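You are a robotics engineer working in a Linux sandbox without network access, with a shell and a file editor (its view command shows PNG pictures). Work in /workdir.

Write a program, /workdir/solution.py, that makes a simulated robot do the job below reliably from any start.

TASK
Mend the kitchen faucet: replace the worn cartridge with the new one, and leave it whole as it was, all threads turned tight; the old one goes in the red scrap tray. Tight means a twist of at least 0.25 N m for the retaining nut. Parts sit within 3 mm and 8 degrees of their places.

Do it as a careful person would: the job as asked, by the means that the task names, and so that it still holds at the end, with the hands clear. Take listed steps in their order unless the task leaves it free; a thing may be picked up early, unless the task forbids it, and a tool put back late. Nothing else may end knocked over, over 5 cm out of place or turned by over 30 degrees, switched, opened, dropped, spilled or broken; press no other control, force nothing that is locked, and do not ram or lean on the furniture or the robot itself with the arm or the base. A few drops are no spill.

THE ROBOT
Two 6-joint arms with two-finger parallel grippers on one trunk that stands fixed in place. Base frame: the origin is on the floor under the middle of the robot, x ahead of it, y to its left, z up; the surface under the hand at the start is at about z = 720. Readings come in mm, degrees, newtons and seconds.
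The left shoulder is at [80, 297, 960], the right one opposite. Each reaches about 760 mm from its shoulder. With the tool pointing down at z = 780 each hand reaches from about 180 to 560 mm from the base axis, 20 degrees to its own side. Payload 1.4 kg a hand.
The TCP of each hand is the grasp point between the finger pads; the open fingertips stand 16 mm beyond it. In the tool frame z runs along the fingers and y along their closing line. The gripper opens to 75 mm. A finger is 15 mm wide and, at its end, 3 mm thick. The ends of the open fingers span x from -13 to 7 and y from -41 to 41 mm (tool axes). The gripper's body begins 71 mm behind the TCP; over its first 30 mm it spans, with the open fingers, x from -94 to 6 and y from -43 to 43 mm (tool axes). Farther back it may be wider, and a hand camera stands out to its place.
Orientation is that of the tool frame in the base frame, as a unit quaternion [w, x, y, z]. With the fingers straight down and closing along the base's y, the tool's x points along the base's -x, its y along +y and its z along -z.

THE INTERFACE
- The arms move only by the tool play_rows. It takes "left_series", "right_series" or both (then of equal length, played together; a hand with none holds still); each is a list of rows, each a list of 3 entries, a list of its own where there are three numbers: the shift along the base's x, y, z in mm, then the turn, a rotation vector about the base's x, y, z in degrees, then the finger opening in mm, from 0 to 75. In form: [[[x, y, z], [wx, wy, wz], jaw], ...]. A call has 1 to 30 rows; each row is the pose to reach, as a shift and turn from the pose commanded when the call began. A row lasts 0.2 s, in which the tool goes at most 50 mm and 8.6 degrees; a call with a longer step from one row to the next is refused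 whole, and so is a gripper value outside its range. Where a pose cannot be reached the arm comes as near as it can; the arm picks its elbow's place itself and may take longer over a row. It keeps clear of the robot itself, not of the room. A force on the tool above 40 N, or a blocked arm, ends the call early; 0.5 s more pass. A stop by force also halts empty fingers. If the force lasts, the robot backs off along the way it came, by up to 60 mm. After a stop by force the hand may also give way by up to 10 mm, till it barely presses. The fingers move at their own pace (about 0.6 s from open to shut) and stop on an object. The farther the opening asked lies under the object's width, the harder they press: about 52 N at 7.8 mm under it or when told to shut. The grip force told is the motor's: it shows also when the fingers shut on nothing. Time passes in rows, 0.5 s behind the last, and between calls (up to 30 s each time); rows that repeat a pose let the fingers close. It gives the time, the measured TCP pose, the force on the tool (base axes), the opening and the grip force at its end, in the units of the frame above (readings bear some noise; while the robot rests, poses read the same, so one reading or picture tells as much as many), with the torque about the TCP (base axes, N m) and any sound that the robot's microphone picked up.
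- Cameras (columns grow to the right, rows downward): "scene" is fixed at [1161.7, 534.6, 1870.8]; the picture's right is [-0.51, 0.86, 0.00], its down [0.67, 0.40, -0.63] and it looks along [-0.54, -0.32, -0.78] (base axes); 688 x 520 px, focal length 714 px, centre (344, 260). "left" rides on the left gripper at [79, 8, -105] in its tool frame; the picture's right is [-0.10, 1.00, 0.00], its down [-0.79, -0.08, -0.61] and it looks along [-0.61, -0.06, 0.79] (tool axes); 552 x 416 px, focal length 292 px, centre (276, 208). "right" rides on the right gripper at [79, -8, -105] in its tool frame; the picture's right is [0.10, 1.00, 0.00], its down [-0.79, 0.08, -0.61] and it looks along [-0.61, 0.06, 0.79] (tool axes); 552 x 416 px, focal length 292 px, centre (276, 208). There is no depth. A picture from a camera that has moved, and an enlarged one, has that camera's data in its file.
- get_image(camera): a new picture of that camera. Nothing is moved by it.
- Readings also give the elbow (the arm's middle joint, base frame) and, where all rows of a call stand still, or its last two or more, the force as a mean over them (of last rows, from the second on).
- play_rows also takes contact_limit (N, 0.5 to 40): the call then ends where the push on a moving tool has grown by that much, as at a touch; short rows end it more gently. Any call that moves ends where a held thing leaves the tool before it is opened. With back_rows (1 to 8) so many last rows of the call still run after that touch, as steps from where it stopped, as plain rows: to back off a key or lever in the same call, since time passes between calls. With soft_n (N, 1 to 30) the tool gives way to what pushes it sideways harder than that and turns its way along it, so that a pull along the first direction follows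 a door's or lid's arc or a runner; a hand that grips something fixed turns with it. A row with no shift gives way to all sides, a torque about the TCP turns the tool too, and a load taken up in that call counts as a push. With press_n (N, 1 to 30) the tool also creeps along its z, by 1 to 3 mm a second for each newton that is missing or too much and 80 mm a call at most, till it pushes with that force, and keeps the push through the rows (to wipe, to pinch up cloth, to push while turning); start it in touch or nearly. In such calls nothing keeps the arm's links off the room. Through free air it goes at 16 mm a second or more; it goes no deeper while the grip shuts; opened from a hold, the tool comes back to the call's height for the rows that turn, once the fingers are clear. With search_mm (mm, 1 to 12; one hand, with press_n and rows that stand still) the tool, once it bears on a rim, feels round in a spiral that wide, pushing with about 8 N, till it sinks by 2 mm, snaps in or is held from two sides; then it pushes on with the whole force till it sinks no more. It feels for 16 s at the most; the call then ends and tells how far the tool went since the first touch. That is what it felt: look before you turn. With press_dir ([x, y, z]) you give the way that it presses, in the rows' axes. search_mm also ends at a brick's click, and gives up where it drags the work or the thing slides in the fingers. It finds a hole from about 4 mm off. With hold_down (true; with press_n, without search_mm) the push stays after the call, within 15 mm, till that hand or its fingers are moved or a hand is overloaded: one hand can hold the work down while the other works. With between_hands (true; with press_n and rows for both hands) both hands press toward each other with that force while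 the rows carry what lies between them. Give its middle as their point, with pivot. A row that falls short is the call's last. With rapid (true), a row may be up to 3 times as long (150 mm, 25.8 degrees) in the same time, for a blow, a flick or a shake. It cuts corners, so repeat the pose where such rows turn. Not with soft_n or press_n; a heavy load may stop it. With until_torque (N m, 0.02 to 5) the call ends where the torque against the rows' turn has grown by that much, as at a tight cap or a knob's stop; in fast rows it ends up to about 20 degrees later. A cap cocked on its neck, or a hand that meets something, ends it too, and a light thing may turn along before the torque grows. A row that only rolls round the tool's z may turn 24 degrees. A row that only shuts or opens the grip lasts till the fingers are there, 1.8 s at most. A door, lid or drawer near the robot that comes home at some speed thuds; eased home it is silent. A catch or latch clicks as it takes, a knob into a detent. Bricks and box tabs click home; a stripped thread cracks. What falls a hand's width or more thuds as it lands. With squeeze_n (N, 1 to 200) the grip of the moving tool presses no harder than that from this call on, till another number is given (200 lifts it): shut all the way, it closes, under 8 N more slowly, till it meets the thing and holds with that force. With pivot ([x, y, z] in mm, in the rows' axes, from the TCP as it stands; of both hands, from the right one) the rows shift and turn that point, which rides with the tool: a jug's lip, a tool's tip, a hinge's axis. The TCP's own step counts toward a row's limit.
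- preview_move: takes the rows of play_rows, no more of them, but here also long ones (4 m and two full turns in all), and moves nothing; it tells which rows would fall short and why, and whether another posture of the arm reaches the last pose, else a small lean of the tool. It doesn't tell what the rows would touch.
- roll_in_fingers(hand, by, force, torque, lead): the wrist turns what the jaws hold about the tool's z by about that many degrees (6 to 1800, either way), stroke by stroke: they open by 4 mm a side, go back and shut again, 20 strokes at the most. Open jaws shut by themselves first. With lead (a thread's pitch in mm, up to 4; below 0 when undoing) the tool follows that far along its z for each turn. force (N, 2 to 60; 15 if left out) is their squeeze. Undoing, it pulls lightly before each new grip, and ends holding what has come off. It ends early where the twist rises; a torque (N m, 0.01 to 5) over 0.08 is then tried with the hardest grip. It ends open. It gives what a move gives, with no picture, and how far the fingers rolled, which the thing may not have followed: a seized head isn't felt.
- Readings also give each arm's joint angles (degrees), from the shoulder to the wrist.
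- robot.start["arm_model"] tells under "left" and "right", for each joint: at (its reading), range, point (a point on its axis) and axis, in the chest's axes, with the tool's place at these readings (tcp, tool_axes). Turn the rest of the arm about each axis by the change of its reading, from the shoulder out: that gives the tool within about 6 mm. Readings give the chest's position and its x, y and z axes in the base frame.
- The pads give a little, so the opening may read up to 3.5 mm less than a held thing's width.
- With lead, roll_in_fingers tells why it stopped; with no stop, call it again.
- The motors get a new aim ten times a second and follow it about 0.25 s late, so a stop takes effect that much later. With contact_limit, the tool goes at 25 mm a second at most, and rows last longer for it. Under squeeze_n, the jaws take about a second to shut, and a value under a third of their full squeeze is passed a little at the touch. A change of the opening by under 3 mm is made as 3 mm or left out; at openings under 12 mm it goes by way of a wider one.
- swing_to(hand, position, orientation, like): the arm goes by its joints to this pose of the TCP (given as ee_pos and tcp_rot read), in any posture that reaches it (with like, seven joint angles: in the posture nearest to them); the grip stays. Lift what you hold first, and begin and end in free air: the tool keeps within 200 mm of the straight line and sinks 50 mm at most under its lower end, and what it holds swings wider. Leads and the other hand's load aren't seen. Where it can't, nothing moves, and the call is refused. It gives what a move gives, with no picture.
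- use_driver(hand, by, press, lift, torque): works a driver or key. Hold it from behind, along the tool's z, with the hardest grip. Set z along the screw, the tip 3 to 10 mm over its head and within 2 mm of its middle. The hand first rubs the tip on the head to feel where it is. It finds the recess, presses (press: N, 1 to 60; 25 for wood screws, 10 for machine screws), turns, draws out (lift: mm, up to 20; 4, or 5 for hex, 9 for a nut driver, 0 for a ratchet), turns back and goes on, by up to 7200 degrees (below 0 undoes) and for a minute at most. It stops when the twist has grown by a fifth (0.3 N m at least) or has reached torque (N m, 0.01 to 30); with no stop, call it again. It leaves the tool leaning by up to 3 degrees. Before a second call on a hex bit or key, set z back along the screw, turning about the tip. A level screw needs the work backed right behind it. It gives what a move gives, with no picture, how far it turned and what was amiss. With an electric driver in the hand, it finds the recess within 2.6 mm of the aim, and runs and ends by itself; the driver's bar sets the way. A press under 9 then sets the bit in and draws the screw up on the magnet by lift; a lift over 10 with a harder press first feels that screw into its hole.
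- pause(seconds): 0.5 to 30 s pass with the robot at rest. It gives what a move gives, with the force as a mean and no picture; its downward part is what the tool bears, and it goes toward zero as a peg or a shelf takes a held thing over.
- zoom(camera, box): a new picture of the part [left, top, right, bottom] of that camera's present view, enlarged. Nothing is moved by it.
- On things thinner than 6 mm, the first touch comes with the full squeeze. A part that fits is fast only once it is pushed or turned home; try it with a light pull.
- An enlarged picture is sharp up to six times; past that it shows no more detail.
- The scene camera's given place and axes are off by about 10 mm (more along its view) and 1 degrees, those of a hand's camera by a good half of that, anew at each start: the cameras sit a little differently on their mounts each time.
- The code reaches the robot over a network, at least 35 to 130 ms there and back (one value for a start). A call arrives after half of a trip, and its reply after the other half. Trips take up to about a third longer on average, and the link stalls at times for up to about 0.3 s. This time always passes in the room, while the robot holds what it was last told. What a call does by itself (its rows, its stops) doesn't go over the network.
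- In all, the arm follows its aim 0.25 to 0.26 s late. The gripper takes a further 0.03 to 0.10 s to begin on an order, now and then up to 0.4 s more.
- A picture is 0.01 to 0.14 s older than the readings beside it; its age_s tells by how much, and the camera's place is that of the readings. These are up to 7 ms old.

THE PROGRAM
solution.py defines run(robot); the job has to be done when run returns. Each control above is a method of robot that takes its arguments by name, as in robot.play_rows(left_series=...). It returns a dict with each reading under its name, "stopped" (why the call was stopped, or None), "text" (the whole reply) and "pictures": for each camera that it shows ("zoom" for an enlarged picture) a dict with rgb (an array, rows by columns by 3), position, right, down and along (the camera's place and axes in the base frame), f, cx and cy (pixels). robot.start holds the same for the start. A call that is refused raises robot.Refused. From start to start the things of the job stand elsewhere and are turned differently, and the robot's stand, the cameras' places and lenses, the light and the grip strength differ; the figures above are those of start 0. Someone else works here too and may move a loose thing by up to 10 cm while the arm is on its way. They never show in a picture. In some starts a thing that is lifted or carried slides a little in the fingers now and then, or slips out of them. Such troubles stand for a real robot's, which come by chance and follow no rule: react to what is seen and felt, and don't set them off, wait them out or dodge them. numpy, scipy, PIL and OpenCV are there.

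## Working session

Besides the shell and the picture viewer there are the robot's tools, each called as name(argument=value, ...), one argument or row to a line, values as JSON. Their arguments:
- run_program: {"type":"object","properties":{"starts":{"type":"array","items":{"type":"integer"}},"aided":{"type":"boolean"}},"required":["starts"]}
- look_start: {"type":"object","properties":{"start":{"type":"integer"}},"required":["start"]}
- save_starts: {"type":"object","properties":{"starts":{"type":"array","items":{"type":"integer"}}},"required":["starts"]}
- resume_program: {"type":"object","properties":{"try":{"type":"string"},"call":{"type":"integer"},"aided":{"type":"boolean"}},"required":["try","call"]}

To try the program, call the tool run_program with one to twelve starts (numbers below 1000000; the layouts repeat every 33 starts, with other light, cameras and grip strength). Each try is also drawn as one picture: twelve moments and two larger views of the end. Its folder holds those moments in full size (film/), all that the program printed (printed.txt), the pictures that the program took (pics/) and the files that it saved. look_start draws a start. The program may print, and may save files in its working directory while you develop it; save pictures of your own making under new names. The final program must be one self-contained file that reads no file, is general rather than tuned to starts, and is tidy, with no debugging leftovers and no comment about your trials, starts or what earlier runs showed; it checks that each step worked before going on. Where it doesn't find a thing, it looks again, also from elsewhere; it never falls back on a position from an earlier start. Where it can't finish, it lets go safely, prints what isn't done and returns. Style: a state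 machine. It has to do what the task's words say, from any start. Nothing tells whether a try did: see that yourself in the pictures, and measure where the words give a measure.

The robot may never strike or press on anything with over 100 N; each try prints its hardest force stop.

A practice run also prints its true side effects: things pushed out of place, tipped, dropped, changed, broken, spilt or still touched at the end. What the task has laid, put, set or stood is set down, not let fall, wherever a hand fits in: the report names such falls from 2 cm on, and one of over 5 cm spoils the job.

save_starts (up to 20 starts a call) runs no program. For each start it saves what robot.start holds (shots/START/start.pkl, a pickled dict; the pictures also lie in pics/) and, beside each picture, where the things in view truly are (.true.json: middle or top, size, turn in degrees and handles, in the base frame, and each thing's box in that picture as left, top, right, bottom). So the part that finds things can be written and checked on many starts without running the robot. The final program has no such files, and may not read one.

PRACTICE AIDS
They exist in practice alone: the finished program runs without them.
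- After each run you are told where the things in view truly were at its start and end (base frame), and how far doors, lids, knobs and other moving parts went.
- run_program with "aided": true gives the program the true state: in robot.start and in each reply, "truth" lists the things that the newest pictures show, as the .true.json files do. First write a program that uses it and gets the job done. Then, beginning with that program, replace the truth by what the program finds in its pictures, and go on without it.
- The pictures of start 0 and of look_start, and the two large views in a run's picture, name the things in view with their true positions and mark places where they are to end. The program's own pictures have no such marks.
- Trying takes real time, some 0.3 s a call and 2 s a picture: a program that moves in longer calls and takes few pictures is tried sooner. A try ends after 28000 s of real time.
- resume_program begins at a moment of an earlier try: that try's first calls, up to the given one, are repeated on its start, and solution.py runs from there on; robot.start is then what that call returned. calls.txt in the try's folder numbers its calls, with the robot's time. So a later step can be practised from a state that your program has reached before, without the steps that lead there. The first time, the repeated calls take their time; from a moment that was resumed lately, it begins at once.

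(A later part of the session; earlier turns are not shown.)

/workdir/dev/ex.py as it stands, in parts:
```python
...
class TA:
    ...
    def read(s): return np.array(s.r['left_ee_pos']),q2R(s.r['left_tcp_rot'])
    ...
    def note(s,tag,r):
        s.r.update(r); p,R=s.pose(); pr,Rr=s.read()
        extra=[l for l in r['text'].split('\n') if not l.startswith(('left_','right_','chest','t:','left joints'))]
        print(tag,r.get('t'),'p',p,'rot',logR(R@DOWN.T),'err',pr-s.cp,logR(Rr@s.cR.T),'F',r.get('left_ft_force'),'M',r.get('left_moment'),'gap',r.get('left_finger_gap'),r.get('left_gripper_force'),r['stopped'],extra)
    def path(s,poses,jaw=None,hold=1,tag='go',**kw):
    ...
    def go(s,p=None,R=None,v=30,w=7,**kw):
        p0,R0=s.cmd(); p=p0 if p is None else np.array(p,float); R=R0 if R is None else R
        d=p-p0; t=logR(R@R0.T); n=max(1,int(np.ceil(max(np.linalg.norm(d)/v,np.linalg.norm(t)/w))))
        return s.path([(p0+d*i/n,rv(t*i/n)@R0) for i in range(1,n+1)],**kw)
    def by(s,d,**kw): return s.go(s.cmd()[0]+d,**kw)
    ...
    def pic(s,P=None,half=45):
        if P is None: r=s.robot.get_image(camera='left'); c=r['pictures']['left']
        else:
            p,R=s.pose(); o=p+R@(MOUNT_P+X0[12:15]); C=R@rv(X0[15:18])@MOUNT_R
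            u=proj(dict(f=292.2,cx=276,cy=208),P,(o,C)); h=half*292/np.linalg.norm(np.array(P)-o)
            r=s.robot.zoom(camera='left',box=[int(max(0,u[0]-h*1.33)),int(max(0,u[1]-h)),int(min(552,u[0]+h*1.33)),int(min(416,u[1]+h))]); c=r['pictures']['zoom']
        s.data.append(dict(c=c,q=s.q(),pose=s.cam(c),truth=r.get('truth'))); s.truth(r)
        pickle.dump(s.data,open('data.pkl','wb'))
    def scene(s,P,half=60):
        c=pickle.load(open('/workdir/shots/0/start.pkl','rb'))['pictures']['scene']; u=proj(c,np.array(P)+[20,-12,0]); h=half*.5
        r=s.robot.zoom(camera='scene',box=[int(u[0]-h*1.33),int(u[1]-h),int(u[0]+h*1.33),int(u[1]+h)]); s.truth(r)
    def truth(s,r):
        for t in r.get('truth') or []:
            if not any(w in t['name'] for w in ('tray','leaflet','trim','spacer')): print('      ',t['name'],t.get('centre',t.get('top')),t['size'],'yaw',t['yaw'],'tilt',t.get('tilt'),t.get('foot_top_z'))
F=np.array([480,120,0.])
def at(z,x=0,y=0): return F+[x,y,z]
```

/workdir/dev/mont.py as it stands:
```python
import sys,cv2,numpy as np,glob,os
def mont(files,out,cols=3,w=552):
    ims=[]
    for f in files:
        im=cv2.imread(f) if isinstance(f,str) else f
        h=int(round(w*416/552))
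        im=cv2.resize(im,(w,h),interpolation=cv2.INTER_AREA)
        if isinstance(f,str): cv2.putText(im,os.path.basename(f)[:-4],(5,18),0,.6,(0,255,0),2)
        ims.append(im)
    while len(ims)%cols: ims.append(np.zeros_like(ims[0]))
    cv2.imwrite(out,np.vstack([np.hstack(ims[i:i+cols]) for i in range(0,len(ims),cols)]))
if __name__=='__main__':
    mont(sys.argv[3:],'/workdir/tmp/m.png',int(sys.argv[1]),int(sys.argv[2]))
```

```bash
cd /workdir; R=$(ls -d runs/* | tail -1); cat $R/printed.txt; python3 dev/mont.py 4 490 $(ls $R/pics/*.png | tail -n +4)
```

```text
go 3.0 p [481.58 122.08 919.74] rot [ -9.61 -13.91 -69.15] err [1.83 1.96 0.02] [ 0.06 -0.03  0.31] F [-1.6, 0.0, -0.6] M [-0.02, -0.01, 0.01] gap 60.0 0.0 None []
       new cartridge [425.0, 233.0, 760.0] [35.0, 38.0, 80.0] yaw 15.0 tilt 0 [720.0, 800.0]
       dome cover [480.0, 120.0, 817.0] [56.0, 56.0, 45.0] yaw 180.0 tilt 0 [794.0, 839.0]
       lever handle [480.0, 156.0, 857.0] [36.0, 108.0, 33.0] yaw 180.0 tilt 3 [837.0, 876.0]
       corner block [843.0, 45.0, 740.0] [16.0, 16.0, 24.0] yaw -90.0 tilt 0 [728.0, 752.0]
go 5.2 p [479.26 121.28 865.8 ] rot [ -9.64 -13.91 -69.25] err [-0.72  1.5   1.52] [0.13 0.03 0.21] F [-0.4, 0.4, 0.3] M [0.03, 0.02, 0.02] gap 60.0 0.0 None []
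       new cartridge [425.0, 233.0, 760.0] [35.0, 38.0, 80.0] yaw 15.0 tilt 0 [720.0, 800.0]
       dome cover [480.0, 120.0, 817.0] [56.0, 56.0, 45.0] yaw 180.0 tilt 0 [794.0, 839.0]
       lever handle [480.0, 156.0, 857.0] [36.0, 108.0, 33.0] yaw 180.0 tilt 3 [837.0, 876.0]
       corner block [843.0, 45.0, 740.0] [16.0, 16.0, 24.0] yaw -90.0 tilt 0 [728.0, 752.0]
       new cartridge [425.0, 233.0, 760.0] [35.0, 38.0, 80.0] yaw 15.0 tilt 0 [720.0, 800.0]
       dome cover [480.0, 120.0, 817.0] [56.0, 56.0, 45.0] yaw 180.0 tilt 0 [794.0, 839.0]
       lever handle [480.0, 156.0, 857.0] [36.0, 108.0, 33.0] yaw 180.0 tilt 3 [837.0, 876.0]
       corner block [843.0, 45.0, 740.0] [16.0, 16.0, 24.0] yaw -90.0 tilt 0 [728.0, 752.0]
grip 7.0 p [478.51 121.17 864.17] rot [ -9.57 -13.71 -69.53] err [-1.31  1.29  0.32] [0.21 0.11 0.1 ] F [-1.8, 0.9, -0.7] M [-0.03, 0.0, 0.03] gap 35.1 52.1 None []
       new cartridge [425.0, 233.0, 760.0] [35.0, 38.0, 80.0] yaw 15.0 tilt 0 [720.0, 800.0]
       dome cover [480.0, 120.0, 817.0] [56.0, 56.0, 45.0] yaw 180.0 tilt 0 [794.0, 839.0]
       lever handle [480.0, 156.0, 857.0] [36.0, 108.0, 33.0] yaw 180.0 tilt 3 [838.0, 876.0]
       corner block [843.0, 45.0, 740.0] [16.0, 16.0, 24.0] yaw -90.0 tilt 0 [728.0, 752.0]
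lift 8.1 p [478.77 121.06 867.57] rot [ -9.59 -13.6  -69.52] err [-1.    1.29 -0.49] [0.37 0.14 0.11] F [-1.7, 1.7, -1.2] M [0.0, 0.01, 0.01] gap 35.1 51.6 None []
lift 9.1 p [479.16 121.22 871.31] rot [ -9.49 -13.57 -69.52] err [-0.88  1.38 -1.01] [0.37 0.14 0.11] F [-0.9, 0.4, -1.8] M [0.01, -0.01, -0.05] gap 35.1 52.7 None []
lift 10.1 p [478.93 121.64 873.85] rot [ -9.43 -13.35 -69.5 ] err [-1.26  1.37 -1.93] [0.51 0.33 0.09] F [-0.8, 0.7, -0.9] M [-0.01, -0.02, -0.01] gap 35.1 52.0 None []
lift 11.1 p [478.75 120.85 877.17] rot [ -9.44 -13.34 -69.6 ] err [-1.14  1.26 -2.86] [0.51 0.33 0.09] F [0.6, 1.4, -1.7] M [0.0, -0.04, -0.03] gap 35.1 51.8 None []
lift 12.2 p [478.86 120.81 880.49] rot [ -9.44 -13.33 -69.6 ] err [-0.81  1.04 -3.48] [0.67 0.36 0.1 ] F [0.5, 1.1, -1.3] M [0.0, 0.01, -0.01] gap 35.1 52.0 None []
lift 13.2 p [479.43 120.56 884.6 ] rot [ -9.4  -13.54 -69.61] err [-0.47  0.62 -3.91] [0.43 0.23 0.04] F [0.4, -0.5, -0.4] M [-0.01, -0.03, -0.01] gap 35.1 51.9 None []
       new cartridge [425.0, 233.0, 760.0] [35.0, 38.0, 80.0] yaw 15.0 tilt 0 [720.0, 800.0]
       limit ring [480.0, 120.0, 830.0] [38.0, 38.0, 9.0] yaw 180.0 tilt 0 [826.0, 835.0]
       dome cover [480.0, 120.0, 817.0] [56.0, 56.0, 45.0] yaw 180.0 tilt 0 [794.0, 839.0]
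       lever handle [481.0, 155.0, 877.0] [36.0, 108.0, 33.0] yaw 180.0 tilt 3 [858.0, 896.0]
       worn cartridge [480.0, 121.0, 820.0] [35.0, 38.0, 80.0] yaw 180.0 tilt 0 [780.0, 860.0]
       corner block [843.0, 45.0, 740.0] [16.0, 16.0, 24.0] yaw -90.0 tilt 0 [728.0, 752.0]
       new cartridge [425.0, 233.0, 760.0] [35.0, 38.0, 80.0] yaw 15.0 tilt 0 [720.0, 800.0]
       limit ring [480.0, 120.0, 830.0] [38.0, 38.0, 9.0] yaw 180.0 tilt 0 [826.0, 835.0]
       dome cover [480.0, 120.0, 817.0] [56.0, 56.0, 45.0] yaw 180.0 tilt 0 [794.0, 839.0]
       lever handle [481.0, 155.0, 877.0] [36.0, 108.0, 33.0] yaw 180.0 tilt 3 [858.0, 896.0]
       worn cartridge [480.0, 121.0, 820.0] [35.0, 38.0, 80.0] yaw 180.0 tilt 0 [780.0, 860.0]
       corner block [843.0, 45.0, 740.0] [16.0, 16.0, 24.0] yaw -90.0 tilt 0 [728.0, 752.0]
go 14.8 p [480.04 121.71 914.82] rot [ -9.48 -13.56 -69.42] err [-0.24  1.52 -3.14] [0.38 0.16 0.12] F [1.8, -1.6, -0.7] M [0.02, -0.01, 0.01] gap 35.1 52.1 None []
       new cartridge [425.0, 233.0, 760.0] [35.0, 38.0, 80.0] yaw 15.0 tilt 0 [720.0, 800.0]
       limit ring [480.0, 120.0, 830.0] [38.0, 38.0, 9.0] yaw 180.0 tilt 0 [826.0, 835.0]
       dome cover [480.0, 120.0, 817.0] [56.0, 56.0, 45.0] yaw 180.0 tilt 0 [794.0, 839.0]
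       lever handle [480.0, 155.0, 907.0] [36.0, 108.0, 33.0] yaw 180.0 tilt 3 [888.0, 926.0]
       worn cartridge [480.0, 121.0, 820.0] [35.0, 38.0, 80.0] yaw 180.0 tilt 0 [780.0, 860.0]
       corner block [843.0, 45.0, 740.0] [16.0, 16.0, 24.0] yaw -90.0 tilt 0 [728.0, 752.0]
       new cartridge [425.0, 233.0, 760.0] [35.0, 38.0, 80.0] yaw 15.0 tilt 0 [720.0, 800.0]
       limit ring [480.0, 120.0, 830.0] [38.0, 38.0, 9.0] yaw 180.0 tilt 0 [826.0, 835.0]
       dome cover [480.0, 120.0, 817.0] [56.0, 56.0, 45.0] yaw 180.0 tilt 0 [794.0, 839.0]
       lever handle [480.0, 155.0, 907.0] [36.0, 108.0, 33.0] yaw 180.0 tilt 3 [888.0, 926.0]
       worn cartridge [480.0, 121.0, 820.0] [35.0, 38.0, 80.0] yaw 180.0 tilt 0 [780.0, 860.0]
       corner block [843.0, 45.0, 740.0] [16.0, 16.0, 24.0] yaw -90.0 tilt 0 [728.0, 752.0]
go 17.4 p [579.41 229.99 908.72] rot [ -3.28 -19.81 -20.11] err [-0.49  0.11 -1.28] [ 0.19 -0.03 -0.32] F [-2.1, 0.3, -2.0] M [0.01, 0.0, -0.01] gap 35.1 52.0 None []
go 19.9 p [579.21 229.86 766.  ] rot [ -3.33 -19.48 -19.91] err [-0.63 -0.26  0.98] [ 0.21  0.25 -0.09] F [-1.2, 0.5, -1.1] M [-0.02, 0.02, -0.02] gap 35.1 51.6 None []
       new cartridge [425.0, 233.0, 760.0] [35.0, 38.0, 80.0] yaw 15.0 tilt 0 [720.0, 800.0]
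       limit ring [480.0, 120.0, 830.0] [38.0, 38.0, 9.0] yaw 180.0 tilt 0 [826.0, 835.0]
       dome cover [480.0, 120.0, 817.0] [56.0, 56.0, 45.0] yaw 180.0 tilt 0 [794.0, 839.0]
       lever handle [556.0, 251.0, 758.0] [36.0, 108.0, 33.0] yaw -130.0 tilt 7 [734.0, 781.0]
       worn cartridge [480.0, 121.0, 820.0] [35.0, 38.0, 80.0] yaw 180.0 tilt 0 [780.0, 860.0]
       corner block [843.0, 45.0, 740.0] [16.0, 16.0, 24.0] yaw -90.0 tilt 0 [728.0, 752.0]
go 22.8 p [578.75 229.   742.81] rot [ -3.34 -19.62 -20.01] err [-1.32 -0.96  7.87] [ 0.2   0.09 -0.19] F [-0.1, -0.6, 0.2] M [0.02, -0.03, -0.02] gap 35.1 51.1 stopped in row 11 (left hand): the force on the tool changed by as much as was asked; the commanded pose now lies on the row's line, as far along as the tool got ["stopped in row 11 (left hand): the force on the tool changed by as much as was asked; the commanded pose now lies on the row's line, as far along as the tool got"]
       new cartridge [425.0, 233.0, 760.0] [35.0, 38.0, 80.0] yaw 15.0 tilt 0 [720.0, 800.0]
       limit ring [480.0, 120.0, 830.0] [38.0, 38.0, 9.0] yaw 180.0 tilt 0 [826.0, 835.0]
       dome cover [480.0, 120.0, 817.0] [56.0, 56.0, 45.0] yaw 180.0 tilt 0 [794.0, 839.0]
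       lever handle [556.0, 251.0, 734.0] [36.0, 108.0, 33.0] yaw -130.0 tilt 7 [711.0, 757.0]
       worn cartridge [480.0, 121.0, 820.0] [35.0, 38.0, 80.0] yaw 180.0 tilt 0 [780.0, 860.0]
       corner block [843.0, 45.0, 740.0] [16.0, 16.0, 24.0] yaw -90.0 tilt 0 [728.0, 752.0]
go 24.5 p [579.63 229.51 742.87] rot [ -3.42 -19.72 -19.93] err [1.3 0.5 0.4] [-0.02 -0.11  0.  ] F [-2.2, -0.2, 0.1] M [0.01, -0.05, 0.01] gap 60.1 0.1 None []
go 25.7 p [578.71 230.63 800.42] rot [ -3.4  -19.44 -19.92] err [-0.02  1.79 -2.69] [0.01 0.2  0.11] F [0.5, 0.1, -0.8] M [0.02, 0.0, 0.02] gap 60.1 0.1 None []
       new cartridge [425.0, 233.0, 760.0] [35.0, 38.0, 80.0] yaw 15.0 tilt 0 [720.0, 800.0]
       limit ring [480.0, 120.0, 830.0] [38.0, 38.0, 9.0] yaw 180.0 tilt 0 [826.0, 835.0]
       dome cover [480.0, 120.0, 817.0] [56.0, 56.0, 45.0] yaw 180.0 tilt 0 [794.0, 839.0]
       lever handle [554.0, 253.0, 730.0] [36.0, 108.0, 33.0] yaw -130.0 tilt 19 [697.0, 763.0]
       worn cartridge [480.0, 121.0, 820.0] [35.0, 38.0, 80.0] yaw 180.0 tilt 0 [780.0, 860.0]
       corner block [843.0, 45.0, 740.0] [16.0, 16.0, 24.0] yaw -90.0 tilt 0 [728.0, 752.0]
go 27.5 p [581.04 230.33 898.39] rot [ -3.39 -19.71 -19.93] err [ 1.    0.74 -1.59] [-0.03  0.02  0.11] F [3.3, -0.7, 0.4] M [-0.01, 0.0, 0.01] gap 60.1 0.1 None []
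go 29.6 p [460.23 130.1  896.94] rot [ -4.52 -15.15 -29.83] err [-0.   -0.02 -2.93] [-0.19  0.52 -0.13] F [1.6, 0.1, 0.9] M [0.0, 0.02, 0.0] gap 60.1 0.1 None []
       new cartridge [425.0, 233.0, 760.0] [35.0, 38.0, 80.0] yaw 15.0 tilt 0 [720.0, 800.0]
       limit ring [480.0, 120.0, 830.0] [38.0, 38.0, 9.0] yaw 180.0 tilt 0 [826.0, 835.0]
       dome cover [480.0, 120.0, 817.0] [56.0, 56.0, 45.0] yaw 180.0 tilt 0 [794.0, 839.0]
       lever handle [554.0, 253.0, 730.0] [36.0, 108.0, 33.0] yaw -130.0 tilt 19 [697.0, 763.0]
       worn cartridge [480.0, 121.0, 820.0] [35.0, 38.0, 80.0] yaw 180.0 tilt 0 [780.0, 860.0]
       corner block [843.0, 45.0, 740.0] [16.0, 16.0, 24.0] yaw -90.0 tilt 0 [728.0, 752.0]
       new cartridge [425.0, 233.0, 760.0] [35.0, 38.0, 80.0] yaw 15.0 tilt 0 [720.0, 800.0]
       limit ring [480.0, 120.0, 830.0] [38.0, 38.0, 9.0] yaw 180.0 tilt 0 [826.0, 835.0]
       dome cover [480.0, 120.0, 817.0] [56.0, 56.0, 45.0] yaw 180.0 tilt 0 [794.0, 839.0]
       lever handle [554.0, 253.0, 730.0] [36.0, 108.0, 33.0] yaw -130.0 tilt 19 [697.0, 763.0]
       worn cartridge [480.0, 121.0, 820.0] [35.0, 38.0, 80.0] yaw 180.0 tilt 0 [780.0, 860.0]
       corner block [843.0, 45.0, 740.0] [16.0, 16.0, 24.0] yaw -90.0 tilt 0 [728.0, 752.0]
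```

View /workdir/tmp/m.png

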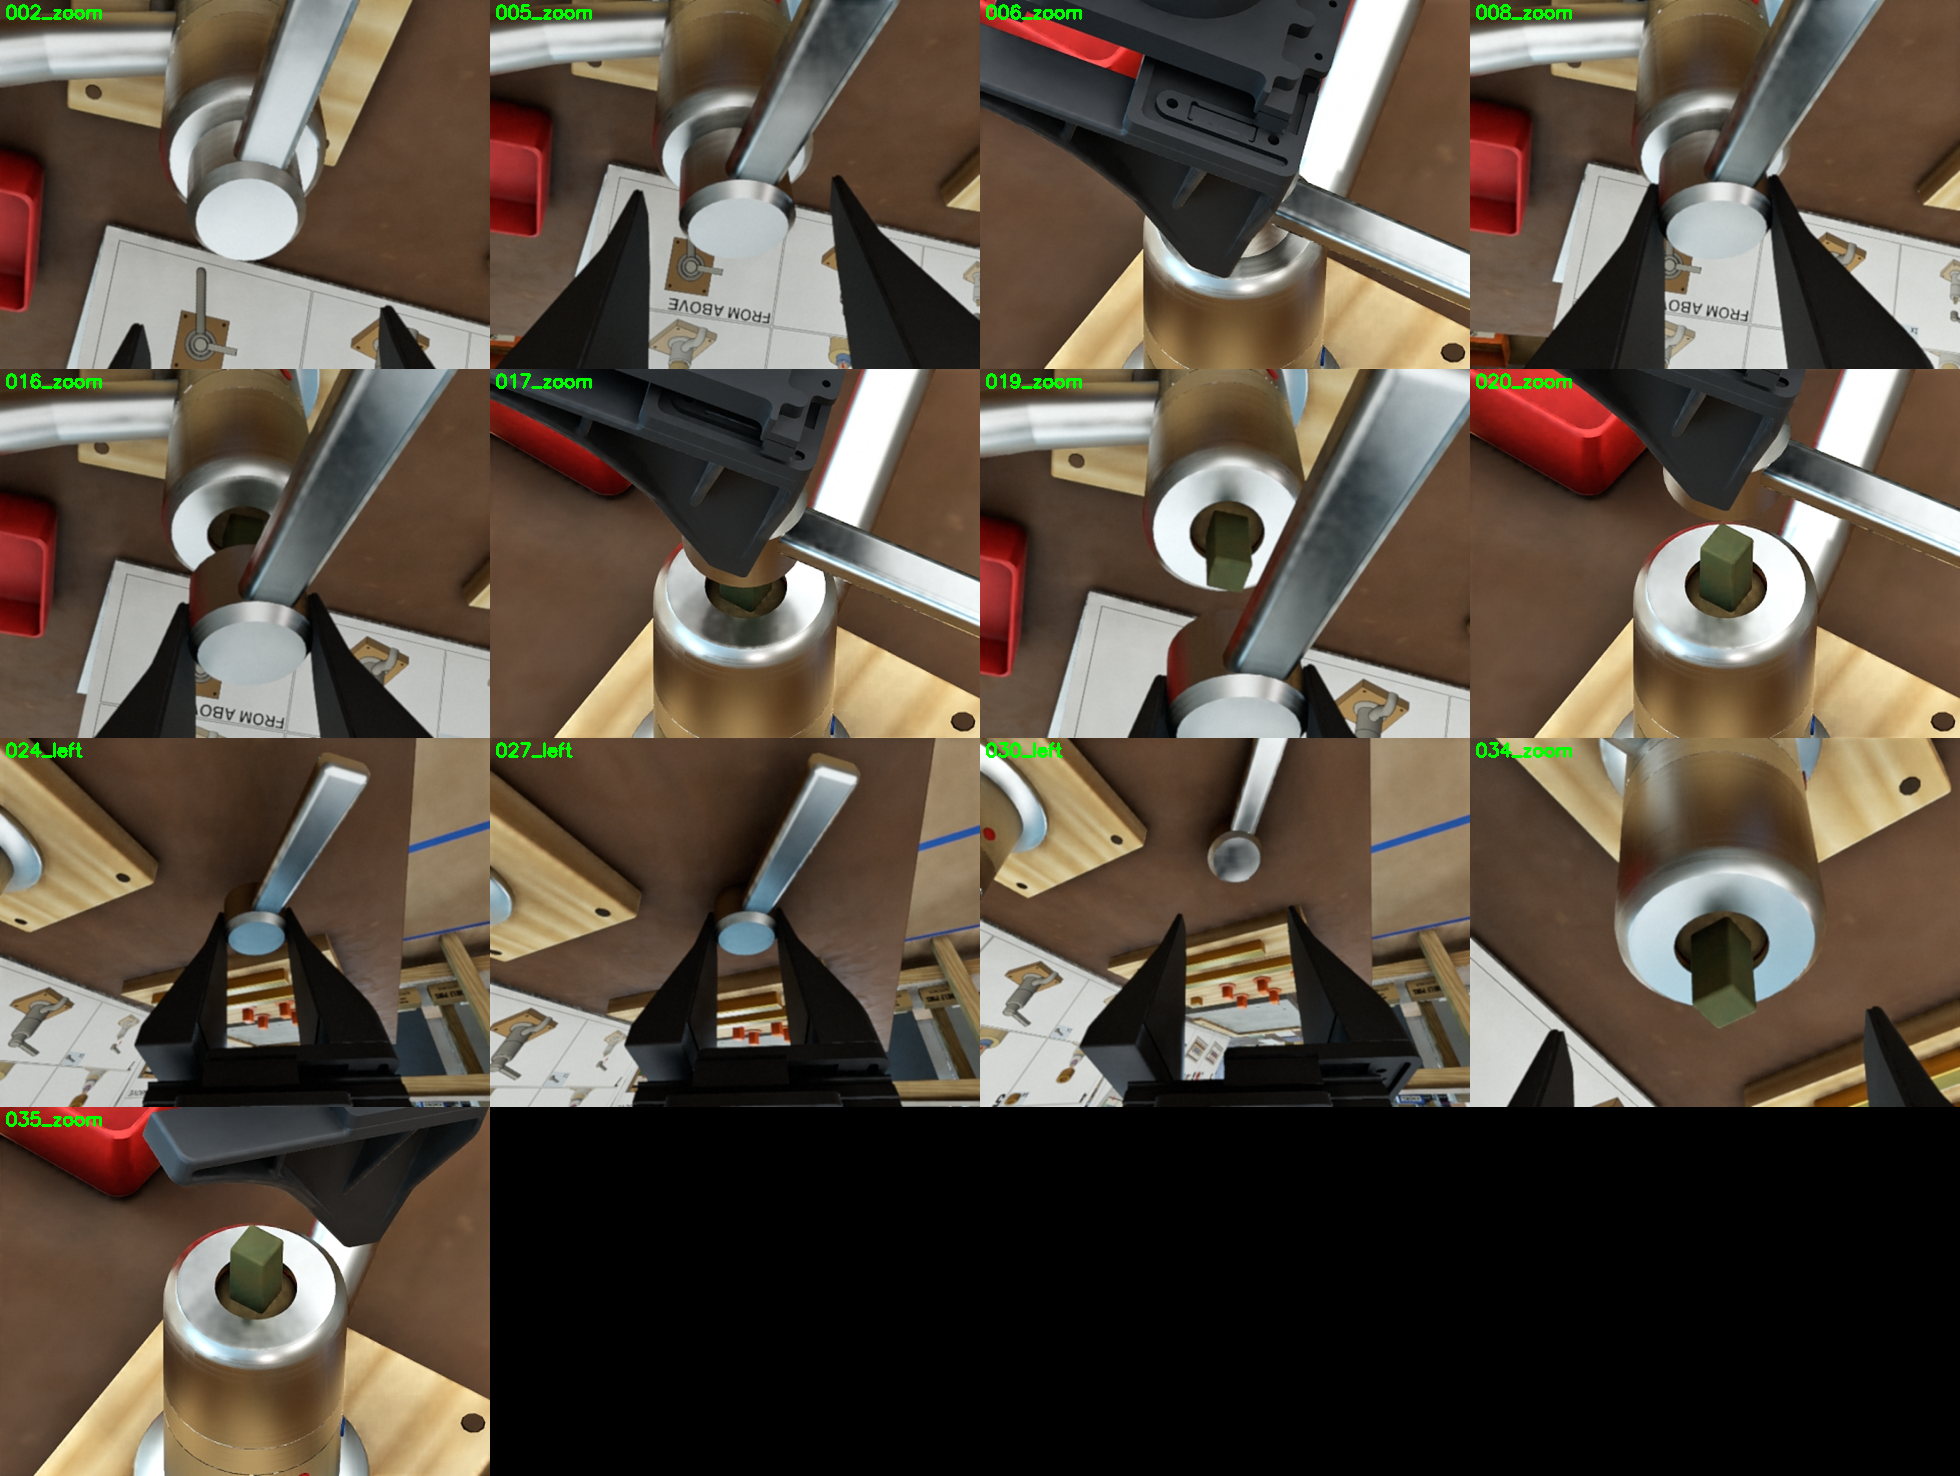

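```bash
cd /workdir; cat >> dev/ex.py <<'E'
_print=print
_seen={}
def print(*a):
    if len(a)>3 and a[0].strip()=='':
        if _seen.get(a[1])==a: return
        _seen[a[1]]=a
    with open('log.txt','a') as f: _print(*a,file=f)
E
sed -i "s/r\['stopped'\],extra)/extra)/; s/'trim','spacer')/'trim','spacer','corner')/" dev/ex.py
cat > dev/last.sh <<'E'
cd /workdir; R=$(ls -d runs/* | tail -1); echo $R; cat $R/log.txt; python3 dev/mont.py ${1:-4} ${2:-490} $(ls $R/pics/*.png | grep -v /000_ | tail -n ${3:-20})
E
cat > solution.py <<'E'
exec(open('/workdir/dev/ex.py').read())
def run(robot):
    a=TA(robot)
    R=ori(-25,16)
    a.go(at(890),R,jaw=75)
    a.go(at(822),v=10)
    a.go(jaw=0,hold=3,tag='grip')
    a.pic(at(820),60)
    for i in range(5): a.by([0,0,4],tag='lift')
    a.pic(at(820),60); a.scene(at(820))
E
```

```text
(no output)
```

resume_program(
  try="006_start0",
  call=30,
  aided=true,
)

```text
start 0: the program ran to its end; ended at 40 s after 11 calls; force stops 0; side effects: fc dome is still touched; picture: runs/007_start0/film.png
truly, at the start (base frame, mm): new cartridge middle [425.0, 233.0, 760.0], turned 15.0 degrees; dome cover middle [480.0, 120.0, 817.0], turned 180.0 degrees; lever handle middle [480.0, 156.0, 857.0], turned 180.0 degrees; red scrap tray top [330.0, -30.0, 724.0], turned 177.0 degrees; scrap tray middle [330.0, -30.0, 737.0], turned 177.0 degrees; faucet leaflet middle [632.0, -142.0, 853.0], turned 173.0 degrees
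truly, at the end (base frame, mm): new cartridge middle [425.0, 233.0, 760.0], turned 15.0 degrees; retaining nut middle [480.0, 120.0, 813.0], turned 180.0 degrees; dome cover middle [480.0, 121.0, 833.0], turned -180.0 degrees; lever handle middle [554.0, 253.0, 730.0], turned -130.0 degrees; worn cartridge middle [480.0, 121.0, 820.0], turned 180.0 degrees; red scrap tray top [330.0, -30.0, 724.0], turned 177.0 degrees; scrap tray middle [330.0, -30.0, 737.0], turned 177.0 degrees; short edge trim middle [707.0, 125.0, 740.0], turned -90.0 degrees; long edge trim middle [759.0, 125.0, 740.0], turned -90.0 degrees; faucet leaflet middle [632.0, -142.0, 853.0], turned 173.0 degrees; tee spacer middle [815.0, 115.0, 745.0], turned 180.0 degrees; tee spacer middle [815.0, 170.0, 745.0], turned 180.0 degrees; tee spacer middle [815.0, 225.0, 745.0], turned 180.0 degrees; corner block middle [843.0, 45.0, 740.0], turned -90.0 degrees; tee spacer middle [870.0, 115.0, 745.0], turned 180.0 degrees; tee spacer middle [870.0, 170.0, 745.0], turned 180.0 degrees
```

```bash
cd /workdir; sh dev/last.sh 3 552 3; ls runs/007*/pics; tail -3 runs/007*/calls.txt
```

```text
runs/007_start0
go 30.8 p [481.03 120.16 891.15] rot [ -3.38 -16.34 -24.77] err [ 0.88 -0.14  0.98] [-0.09 -0.62  0.08] F [-1.7, 1.1, -0.3] M [0.01, 0.01, 0.0] gap 75.0 0.0 []
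go 33.0 p [480.85 121.88 824.28] rot [ -3.35 -16.23 -24.47] err [0.55 1.52 2.58] [ 0.02 -0.49  0.22] F [-0.3, -0.1, 0.6] M [0.0, -0.03, -0.01] gap 75.0 0.0 []
grip 34.6 p [479.73 120.55 824.17] rot [ -3.66 -16.18 -24.61] err [-0.14  0.11  2.18] [-0.32 -0.41  0.28] F [-0.8, -1.2, 0.8] M [-0.04, 0.0, 0.0] gap 54.9 52.4 []
       new cartridge [425.0, 233.0, 760.0] [35.0, 38.0, 80.0] yaw 15.0 tilt 0 [720.0, 800.0]
       limit ring [480.0, 120.0, 830.0] [38.0, 38.0, 9.0] yaw 180.0 tilt 0 [826.0, 835.0]
       dome cover [480.0, 120.0, 817.0] [56.0, 56.0, 45.0] yaw 180.0 tilt 0 [794.0, 839.0]
       lever handle [554.0, 253.0, 730.0] [36.0, 108.0, 33.0] yaw -130.0 tilt 19 [697.0, 763.0]
       worn cartridge [480.0, 121.0, 820.0] [35.0, 38.0, 80.0] yaw 180.0 tilt 0 [780.0, 860.0]
lift 35.7 p [479.75 119.6  825.05] rot [ -3.67 -16.07 -24.61] err [-0.03 -0.58 -0.56] [-0.27 -0.3   0.17] F [-1.3, 0.2, -7.9] M [-0.07, -0.1, -0.08] gap 54.9 52.8 []
lift 36.7 p [480.05 120.18 829.99] rot [ -3.44 -16.   -24.69] err [0.08 0.32 0.  ] [-0.05 -0.35  0.2 ] F [-0.2, -0.2, -1.4] M [-0.02, 0.02, 0.01] gap 54.9 52.1 ['heard: pop']
lift 37.8 p [480.03 120.42 833.42] rot [ -3.33 -15.92 -24.58] err [ 0.08  0.22 -0.63] [-0.   -0.24  0.09] F [-0.1, -1.0, -1.3] M [-0.05, 0.0, 0.02] gap 54.9 51.8 []
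lift 38.8 p [479.99 120.52 837.19] rot [ -3.32 -15.91 -24.68] err [ 0.08  0.62 -0.46] [-0.02 -0.23  0.2 ] F [-0.1, -0.5, -1.3] M [-0.04, 0.0, -0.01] gap 54.9 51.9 []
lift 39.8 p [480.06 120.49 841.73] rot [ -3.34 -16.   -24.67] err [ 0.08  0.71 -0.39] [-0.02 -0.22  0.2 ] F [-0.2, -0.5, -2.2] M [-0.05, -0.01, 0.03] gap 54.9 52.6 []
       retaining nut [480.0, 120.0, 813.0] [50.0, 50.0, 25.0] yaw 180.0 tilt 0 [801.0, 826.0]
       dome cover [480.0, 121.0, 833.0] [56.0, 56.0, 45.0] yaw -180.0 tilt 0 [811.0, 856.0]
036_zoom.json
036_zoom.png
041_zoom.json
041_zoom.png
048_zoom.json
048_zoom.png
049_zoom.json
049_zoom.png
39 39.8 s play_rows
40 39.9 s zoom
41 40.0 s zoom
```

View /workdir/tmp/m.png

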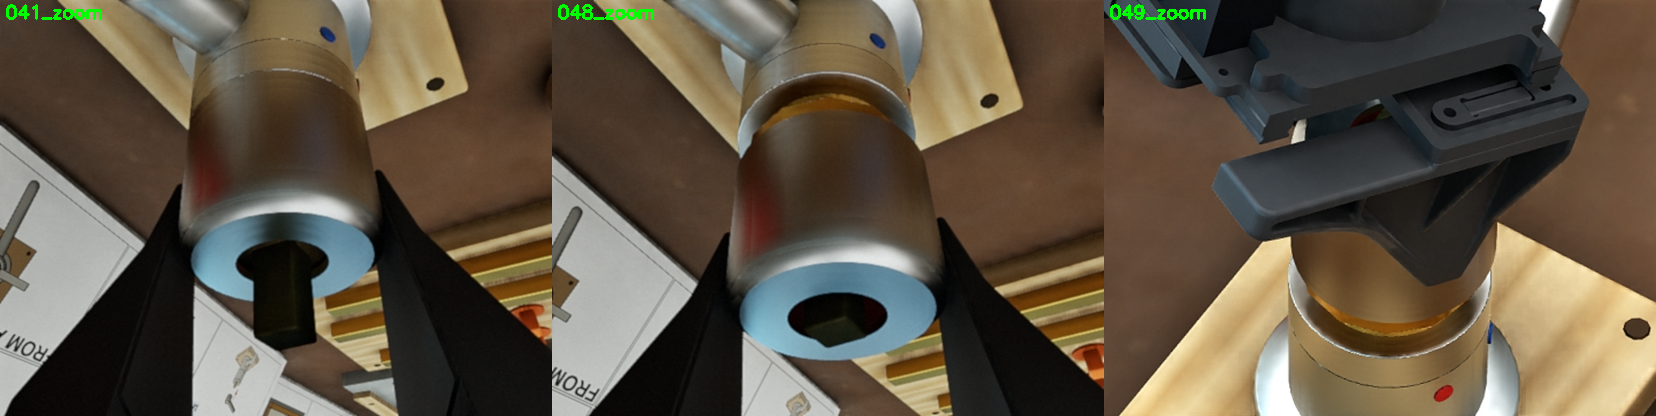

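```bash
cd /workdir; cat > solution.py <<'E'
exec(open('/workdir/dev/ex.py').read())
def run(robot):
    a=TA(robot)
    a.go(at(905),v=12)
    a.pic(at(850),60)
    a.go(at(905,-20,60))
    a.go(at(880,-150,140),ori(-10,16))
    a.go(at(760,-150,140),v=20)
    a.go(at(735,-150,140),v=3,contact_limit=4)
    a.go(jaw=75,hold=3)
    a.by([0,0,70],v=15)
    a.pic(at(750,-150,140),50)
    a.go(at(890,-150,140))
    R=ori(-25,16)
    a.go(at(890,-20,10),R,jaw=56)
    a.pic(at(825),50); a.scene(at(820))
    a.go(at(880),R)
    a.go(at(843),v=8)
    a.pic(at(825),40)
    a.go(jaw=0,hold=3,tag='grip')
    a.pic(at(825),40)
    for i in range(3): a.by([0,0,4],tag='lift')
    a.go(at(895),v=10)
    a.pic(at(850),50); a.scene(at(820))
    a.go(at(890,20,140),ori(-10,16))
    a.go(at(750,20,140),v=20)
    a.go(at(730,20,140),v=3,contact_limit=4)
    a.go(jaw=56,hold=3)
    a.by([0,0,70],v=15)
    a.pic(at(725,20,140),40)
    a.go(at(890,20,140))
    a.go(at(885),ori(60,12),jaw=70)
    a.pic(at(815),50)
    a.go(at(822),v=10)
    a.go(jaw=0,hold=3,tag='grip')
    a.pic(at(815),50)
    for i in range(1,9): a.go(at(822),ori(60+3*i,12),tag='turn')
    a.pic(at(815),50)
E
```

```text
(no output)
```

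resume_program(
  try="007_start0",
  call=41,
  aided=true,
)

```text
start 0: the program ran to its end; ended at 92 s after 45 calls; force stops 0; side effects: fc nut is still touched; picture: runs/008_start0/film.png
truly, at the start (base frame, mm): new cartridge middle [425.0, 233.0, 760.0], turned 15.0 degrees; dome cover middle [480.0, 120.0, 817.0], turned 180.0 degrees; lever handle middle [480.0, 156.0, 857.0], turned 180.0 degrees; red scrap tray top [330.0, -30.0, 724.0], turned 177.0 degrees; scrap tray middle [330.0, -30.0, 737.0], turned 177.0 degrees; faucet leaflet middle [632.0, -142.0, 853.0], turned 173.0 degrees
truly, at the end (base frame, mm): new cartridge middle [425.0, 233.0, 760.0], turned 15.0 degrees; nylon ring middle [480.0, 120.0, 818.0], turned -180.0 degrees; retaining nut middle [480.0, 120.0, 814.0], turned -157.0 degrees; limit ring middle [499.0, 261.0, 724.0], turned -166.0 degrees; dome cover middle [326.0, 260.0, 742.0], turned -165.0 degrees; lever handle middle [554.0, 257.0, 730.0], turned -137.0 degrees; worn cartridge middle [480.0, 121.0, 820.0], turned -180.0 degrees; red scrap tray top [330.0, -30.0, 724.0], turned 177.0 degrees; scrap tray middle [330.0, -30.0, 737.0], turned 177.0 degrees; short edge trim middle [707.0, 125.0, 740.0], turned -90.0 degrees; long edge trim middle [759.0, 125.0, 740.0], turned -90.0 degrees; faucet leaflet middle [632.0, -142.0, 853.0], turned 173.0 degrees; tee spacer middle [815.0, 115.0, 745.0], turned 180.0 degrees; tee spacer middle [815.0, 170.0, 745.0], turned 180.0 degrees; tee spacer middle [815.0, 225.0, 745.0], turned 180.0 degrees; corner block middle [843.0, 45.0, 740.0], turned -90.0 degrees
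```

```bash
cd /workdir; sh dev/last.sh 4 490 12; tail -3 runs/008*/calls.txt
```

```text
runs/008_start0
go 42.0 p [479.8  119.19 905.93] rot [ -3.25 -15.95 -24.86] err [-0.12 -0.38  0.32] [ 0.27  0.   -0.08] F [-0.2, 0.5, -1.3] M [0.01, 0.0, 0.0] gap 54.9 52.0 []
       new cartridge [425.0, 233.0, 760.0] [35.0, 38.0, 80.0] yaw 15.0 tilt 0 [720.0, 800.0]
       retaining nut [480.0, 120.0, 813.0] [50.0, 50.0, 25.0] yaw 180.0 tilt 0 [801.0, 826.0]
       limit ring [480.0, 120.0, 830.0] [38.0, 38.0, 9.0] yaw 180.0 tilt 0 [826.0, 835.0]
       dome cover [480.0, 120.0, 897.0] [56.0, 56.0, 45.0] yaw -180.0 tilt 1 [875.0, 920.0]
       lever handle [554.0, 253.0, 730.0] [36.0, 108.0, 33.0] yaw -130.0 tilt 19 [697.0, 763.0]
       worn cartridge [480.0, 121.0, 820.0] [35.0, 38.0, 80.0] yaw 180.0 tilt 0 [780.0, 860.0]
go 43.5 p [459.77 180.31 907.14] rot [ -2.85 -15.59 -24.36] err [-0.19  0.22  1.72] [0.56 0.23 0.45] F [1.3, -0.7, -1.1] M [-0.02, 0.02, -0.02] gap 54.9 51.9 []
go 45.6 p [330.36 261.15 883.38] rot [ -1.32 -15.93 -10.1 ] err [0.51 0.76 3.44] [ 0.03 -0.05 -0.2 ] F [-1.8, 0.5, -0.7] M [0.03, -0.02, -0.03] gap 54.9 51.7 []
go 47.6 p [329.42 260.18 764.07] rot [ -1.37 -15.74 -10.1 ] err [-0.58  0.03  3.82] [ 0.15  0.23 -0.19] F [-0.1, 0.1, 0.8] M [0.03, 0.02, -0.01] gap 54.9 52.0 []
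go 49.5 p [330.17 259.59 752.19] rot [ -1.39 -15.92 -10.2 ] err [ 0.78 -0.37 17.21] [-0.   -0.05 -0.2 ] F [0.2, 0.2, 0.4] M [-0.03, -0.01, 0.02] gap 54.9 51.9 ["stopped in row 6 (left hand): the force on the tool changed by as much as was asked; the commanded pose now lies on the row's line, as far along as the tool got"]
go 51.1 p [330.57 259.93 752.42] rot [ -1.39 -15.92 -10.  ] err [0.89 0.6  0.29] [ 0.07 -0.12  0.24] F [-0.2, 1.0, 0.5] M [-0.01, -0.03, -0.01] gap 74.9 0.1 []
go 52.9 p [331.77 260.34 819.92] rot [ -1.19 -15.89  -9.98] err [ 1.82  0.14 -2.34] [ 0.22 -0.04  0.14] F [-0.4, 0.6, -0.7] M [0.0, -0.03, 0.0] gap 74.9 0.1 []
       dome cover [326.0, 260.0, 742.0] [56.0, 56.0, 45.0] yaw -165.0 tilt 0 [720.0, 765.0]
go 54.4 p [332.49 259.97 888.28] rot [ -1.13 -16.12  -9.96] err [ 2.13 -0.23 -1.97] [ 0.21 -0.23  0.15] F [1.0, -0.6, -0.2] M [0.0, 0.03, 0.0] gap 74.9 0.0 []
go 56.7 p [461.71 127.93 890.66] rot [ -3.24 -16.26 -24.44] err [ 1.77 -1.67  0.73] [ 0.08 -0.64  0.47] F [-1.2, 0.4, 0.0] M [0.0, -0.01, 0.02] gap 55.9 0.2 []
go 57.9 p [483.56 119.45 879.42] rot [ -3.23 -16.37 -24.44] err [ 3.33 -0.62 -0.67] [ 0.08 -0.65  0.47] F [-0.9, 1.1, -0.2] M [0.0, -0.02, 0.03] gap 55.9 0.1 []
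go 59.7 p [481.53 120.32 843.55] rot [ -3.18 -16.13 -24.45] err [1.73 0.12 0.82] [ 0.13 -0.48  0.35] F [-0.3, 0.5, 0.2] M [-0.02, 0.0, 0.01] gap 55.9 0.1 []
grip 61.4 p [481.85 120.34 843.17] rot [ -3.4  -16.19 -24.27] err [1.63 0.22 0.31] [-0.12 -0.42  0.53] F [-0.2, -1.0, 0.8] M [-0.01, 0.0, 0.03] gap 36.3 52.2 []
lift 62.5 p [482.26 120.25 845.97] rot [ -3.38 -16.18 -24.37] err [ 2.44  0.02 -0.92] [-0.11 -0.41  0.53] F [-0.1, -0.7, -0.4] M [0.0, -0.01, -0.02] gap 36.3 52.1 []
lift 63.5 p [482.44 120.17 848.02] rot [ -3.37 -16.08 -24.37] err [ 2.24 -0.18 -2.65] [-0.08 -0.28  0.55] F [0.0, 0.0, -0.2] M [-0.01, -0.01, 0.0] gap 36.3 52.3 []
lift 64.5 p [481.68 120.49 851.29] rot [ -3.36 -16.08 -24.37] err [ 1.66  0.5  -3.58] [ 0.03 -0.3   0.57] F [-1.2, -0.1, -0.4] M [-0.03, 0.01, -0.01] gap 36.3 51.4 []
go 66.2 p [480.63 120.08 891.89] rot [ -3.35 -15.94 -24.48] err [ 0.81  0.25 -3.04] [-0.05 -0.26  0.42] F [0.2, -0.4, -0.8] M [0.01, 0.0, 0.03] gap 36.3 51.8 []
       nylon ring [480.0, 120.0, 818.0] [39.0, 39.0, 9.0] yaw 180.0 tilt 0 [814.0, 823.0]
       limit ring [479.0, 121.0, 878.0] [38.0, 38.0, 9.0] yaw 180.0 tilt 0 [874.0, 883.0]
go 68.2 p [499.39 263.01 885.18] rot [ -1.   -15.98  -9.48] err [-0.42  2.82 -4.76] [ 0.29 -0.11  0.55] F [3.1, -0.6, 0.7] M [-0.04, -0.01, 0.0] gap 36.3 51.5 []
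go 70.4 p [503.16 262.11 750.5 ] rot [ -1.19 -16.37  -9.5 ] err [3.15 2.17 0.36] [ 0.04 -0.39  0.51] F [1.0, -0.4, 0.3] M [0.0, 0.03, 0.01] gap 36.3 51.1 []
go 72.1 p [501.33 261.42 741.92] rot [ -1.22 -16.4   -9.5 ] err [ 1.6   1.04 12.13] [ 0.05 -0.45  0.4 ] F [-1.4, -0.7, 2.0] M [0.0, -0.01, 0.04] gap 36.3 51.2 ["stopped in row 5 (left hand): the force on the tool changed by as much as was asked; the commanded pose now lies on the row's line, as far along as the tool got"]
go 73.7 p [501.83 260.61 741.66] rot [ -1.24 -16.6   -9.6 ] err [ 0.7 -0.8 -0.1] [-0.01 -0.25 -0.12] F [0.4, 0.7, 1.8] M [0.07, 0.0, -0.02] gap 56.3 0.0 []
go 75.5 p [500.1  261.61 809.07] rot [ -1.21 -16.12  -9.6 ] err [-1.25  0.15 -3.34] [ 0.03  0.3  -0.  ] F [-0.1, 0.5, -0.6] M [0.02, 0.0, 0.01] gap 56.3 0.0 []
       limit ring [499.0, 261.0, 724.0] [38.0, 38.0, 9.0] yaw -166.0 tilt 0 [720.0, 729.0]
       lever handle [554.0, 257.0, 730.0] [36.0, 108.0, 33.0] yaw -137.0 tilt 19 [697.0, 763.0]
go 77.0 p [499.44 260.05 886.6 ] rot [ -1.25 -15.88  -9.7 ] err [-0.53  0.22 -3.6 ] [ 0.06  0.43 -0.11] F [-0.2, -0.1, -0.6] M [0.03, -0.03, -0.01] gap 56.3 0.1 []
go 79.9 p [479.44 119.11 885.23] rot [  5.91 -10.88  59.38] err [-0.4  -1.21  0.2 ] [-0.32 -0.16 -0.43] F [-0.2, -0.2, 0.6] M [0.0, -0.02, 0.01] gap 70.3 0.0 []
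go 82.2 p [479.44 119.96 823.59] rot [  5.95 -10.86  59.57] err [-0.85 -0.15  1.52] [-0.29 -0.06 -0.41] F [0.2, -0.6, -0.1] M [0.02, 0.04, -0.03] gap 70.3 0.0 []
grip 83.8 p [479.94 119.76 822.59] rot [  6.03 -10.79  59.56] err [ 0.05 -0.05  0.82] [-0.25 -0.17 -0.26] F [3.2, -2.1, 3.1] M [0.28, 0.53, -0.02] gap 49.7 52.0 []
turn 84.9 p [480.43 119.61 823.09] rot [  6.27 -10.75  62.2 ] err [ 0.21 -0.71  0.44] [-0.23 -0.   -0.63] F [-0.2, 1.6, 0.2] M [-0.3, -0.41, -0.06] gap 49.7 52.1 []
turn 86.0 p [480.23 119.53 822.69] rot [  6.47 -10.65  64.84] err [ 0.18 -0.36  0.37] [-0.14 -0.19 -0.96] F [3.6, -1.4, 3.4] M [0.26, 0.53, -0.09] gap 49.7 52.0 []
turn 87.0 p [479.75 119.13 822.45] rot [  7.   -10.48  68.23] err [ 0.05 -0.71  0.39] [-0.16 -0.1  -0.54] F [-1.0, -0.2, -0.7] M [0.06, 0.23, -0.02] gap 49.7 51.9 []
turn 88.0 p [479.85 118.86 822.49] rot [  7.14 -10.35  71.18] err [-0.08 -1.05  0.22] [-0.19 -0.12 -0.64] F [1.3, 0.2, 0.2] M [0.3, 0.53, -0.04] gap 49.7 51.5 []
turn 89.0 p [480.52 119.69 822.53] rot [  7.81 -10.07  74.36] err [ 0.58 -0.4   0.65] [-0.1   0.06 -0.4 ] F [-0.1, 0.7, 1.8] M [-0.17, -0.33, -0.04] gap 49.7 52.0 []
turn 90.0 p [480.25 119.8  822.91] rot [ 8.02 -9.96 77.1 ] err [ 0.34 -0.34  0.68] [-0.18  0.14 -0.69] F [4.0, -2.5, 1.8] M [0.17, 0.58, -0.05] gap 49.7 52.5 []
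turn 91.0 p [479.88 119.21 822.63] rot [ 8.32 -9.82 79.73] err [-0.21 -0.99  0.91] [-0.2  -0.04 -1.01] F [1.4, 0.1, 0.9] M [0.15, 0.67, -0.05] gap 49.7 51.6 []
turn 92.0 p [479.32 118.57 822.28] rot [ 8.57 -9.65 82.76] err [-0.36 -1.43  0.73] [-0.28 -0.01 -0.91] F [2.0, -0.5, 0.9] M [0.09, 0.58, -0.07] gap 49.7 52.0 []
       nylon ring [480.0, 120.0, 818.0] [39.0, 39.0, 9.0] yaw -180.0 tilt 0 [814.0, 823.0]
       retaining nut [480.0, 120.0, 814.0] [50.0, 50.0, 25.0] yaw -157.0 tilt 0 [801.0, 826.0]
       worn cartridge [480.0, 121.0, 820.0] [35.0, 38.0, 80.0] yaw -180.0 tilt 0 [780.0, 860.0]
84 91.0 s play_rows
85 92.0 s play_rows
86 92.1 s zoom
```

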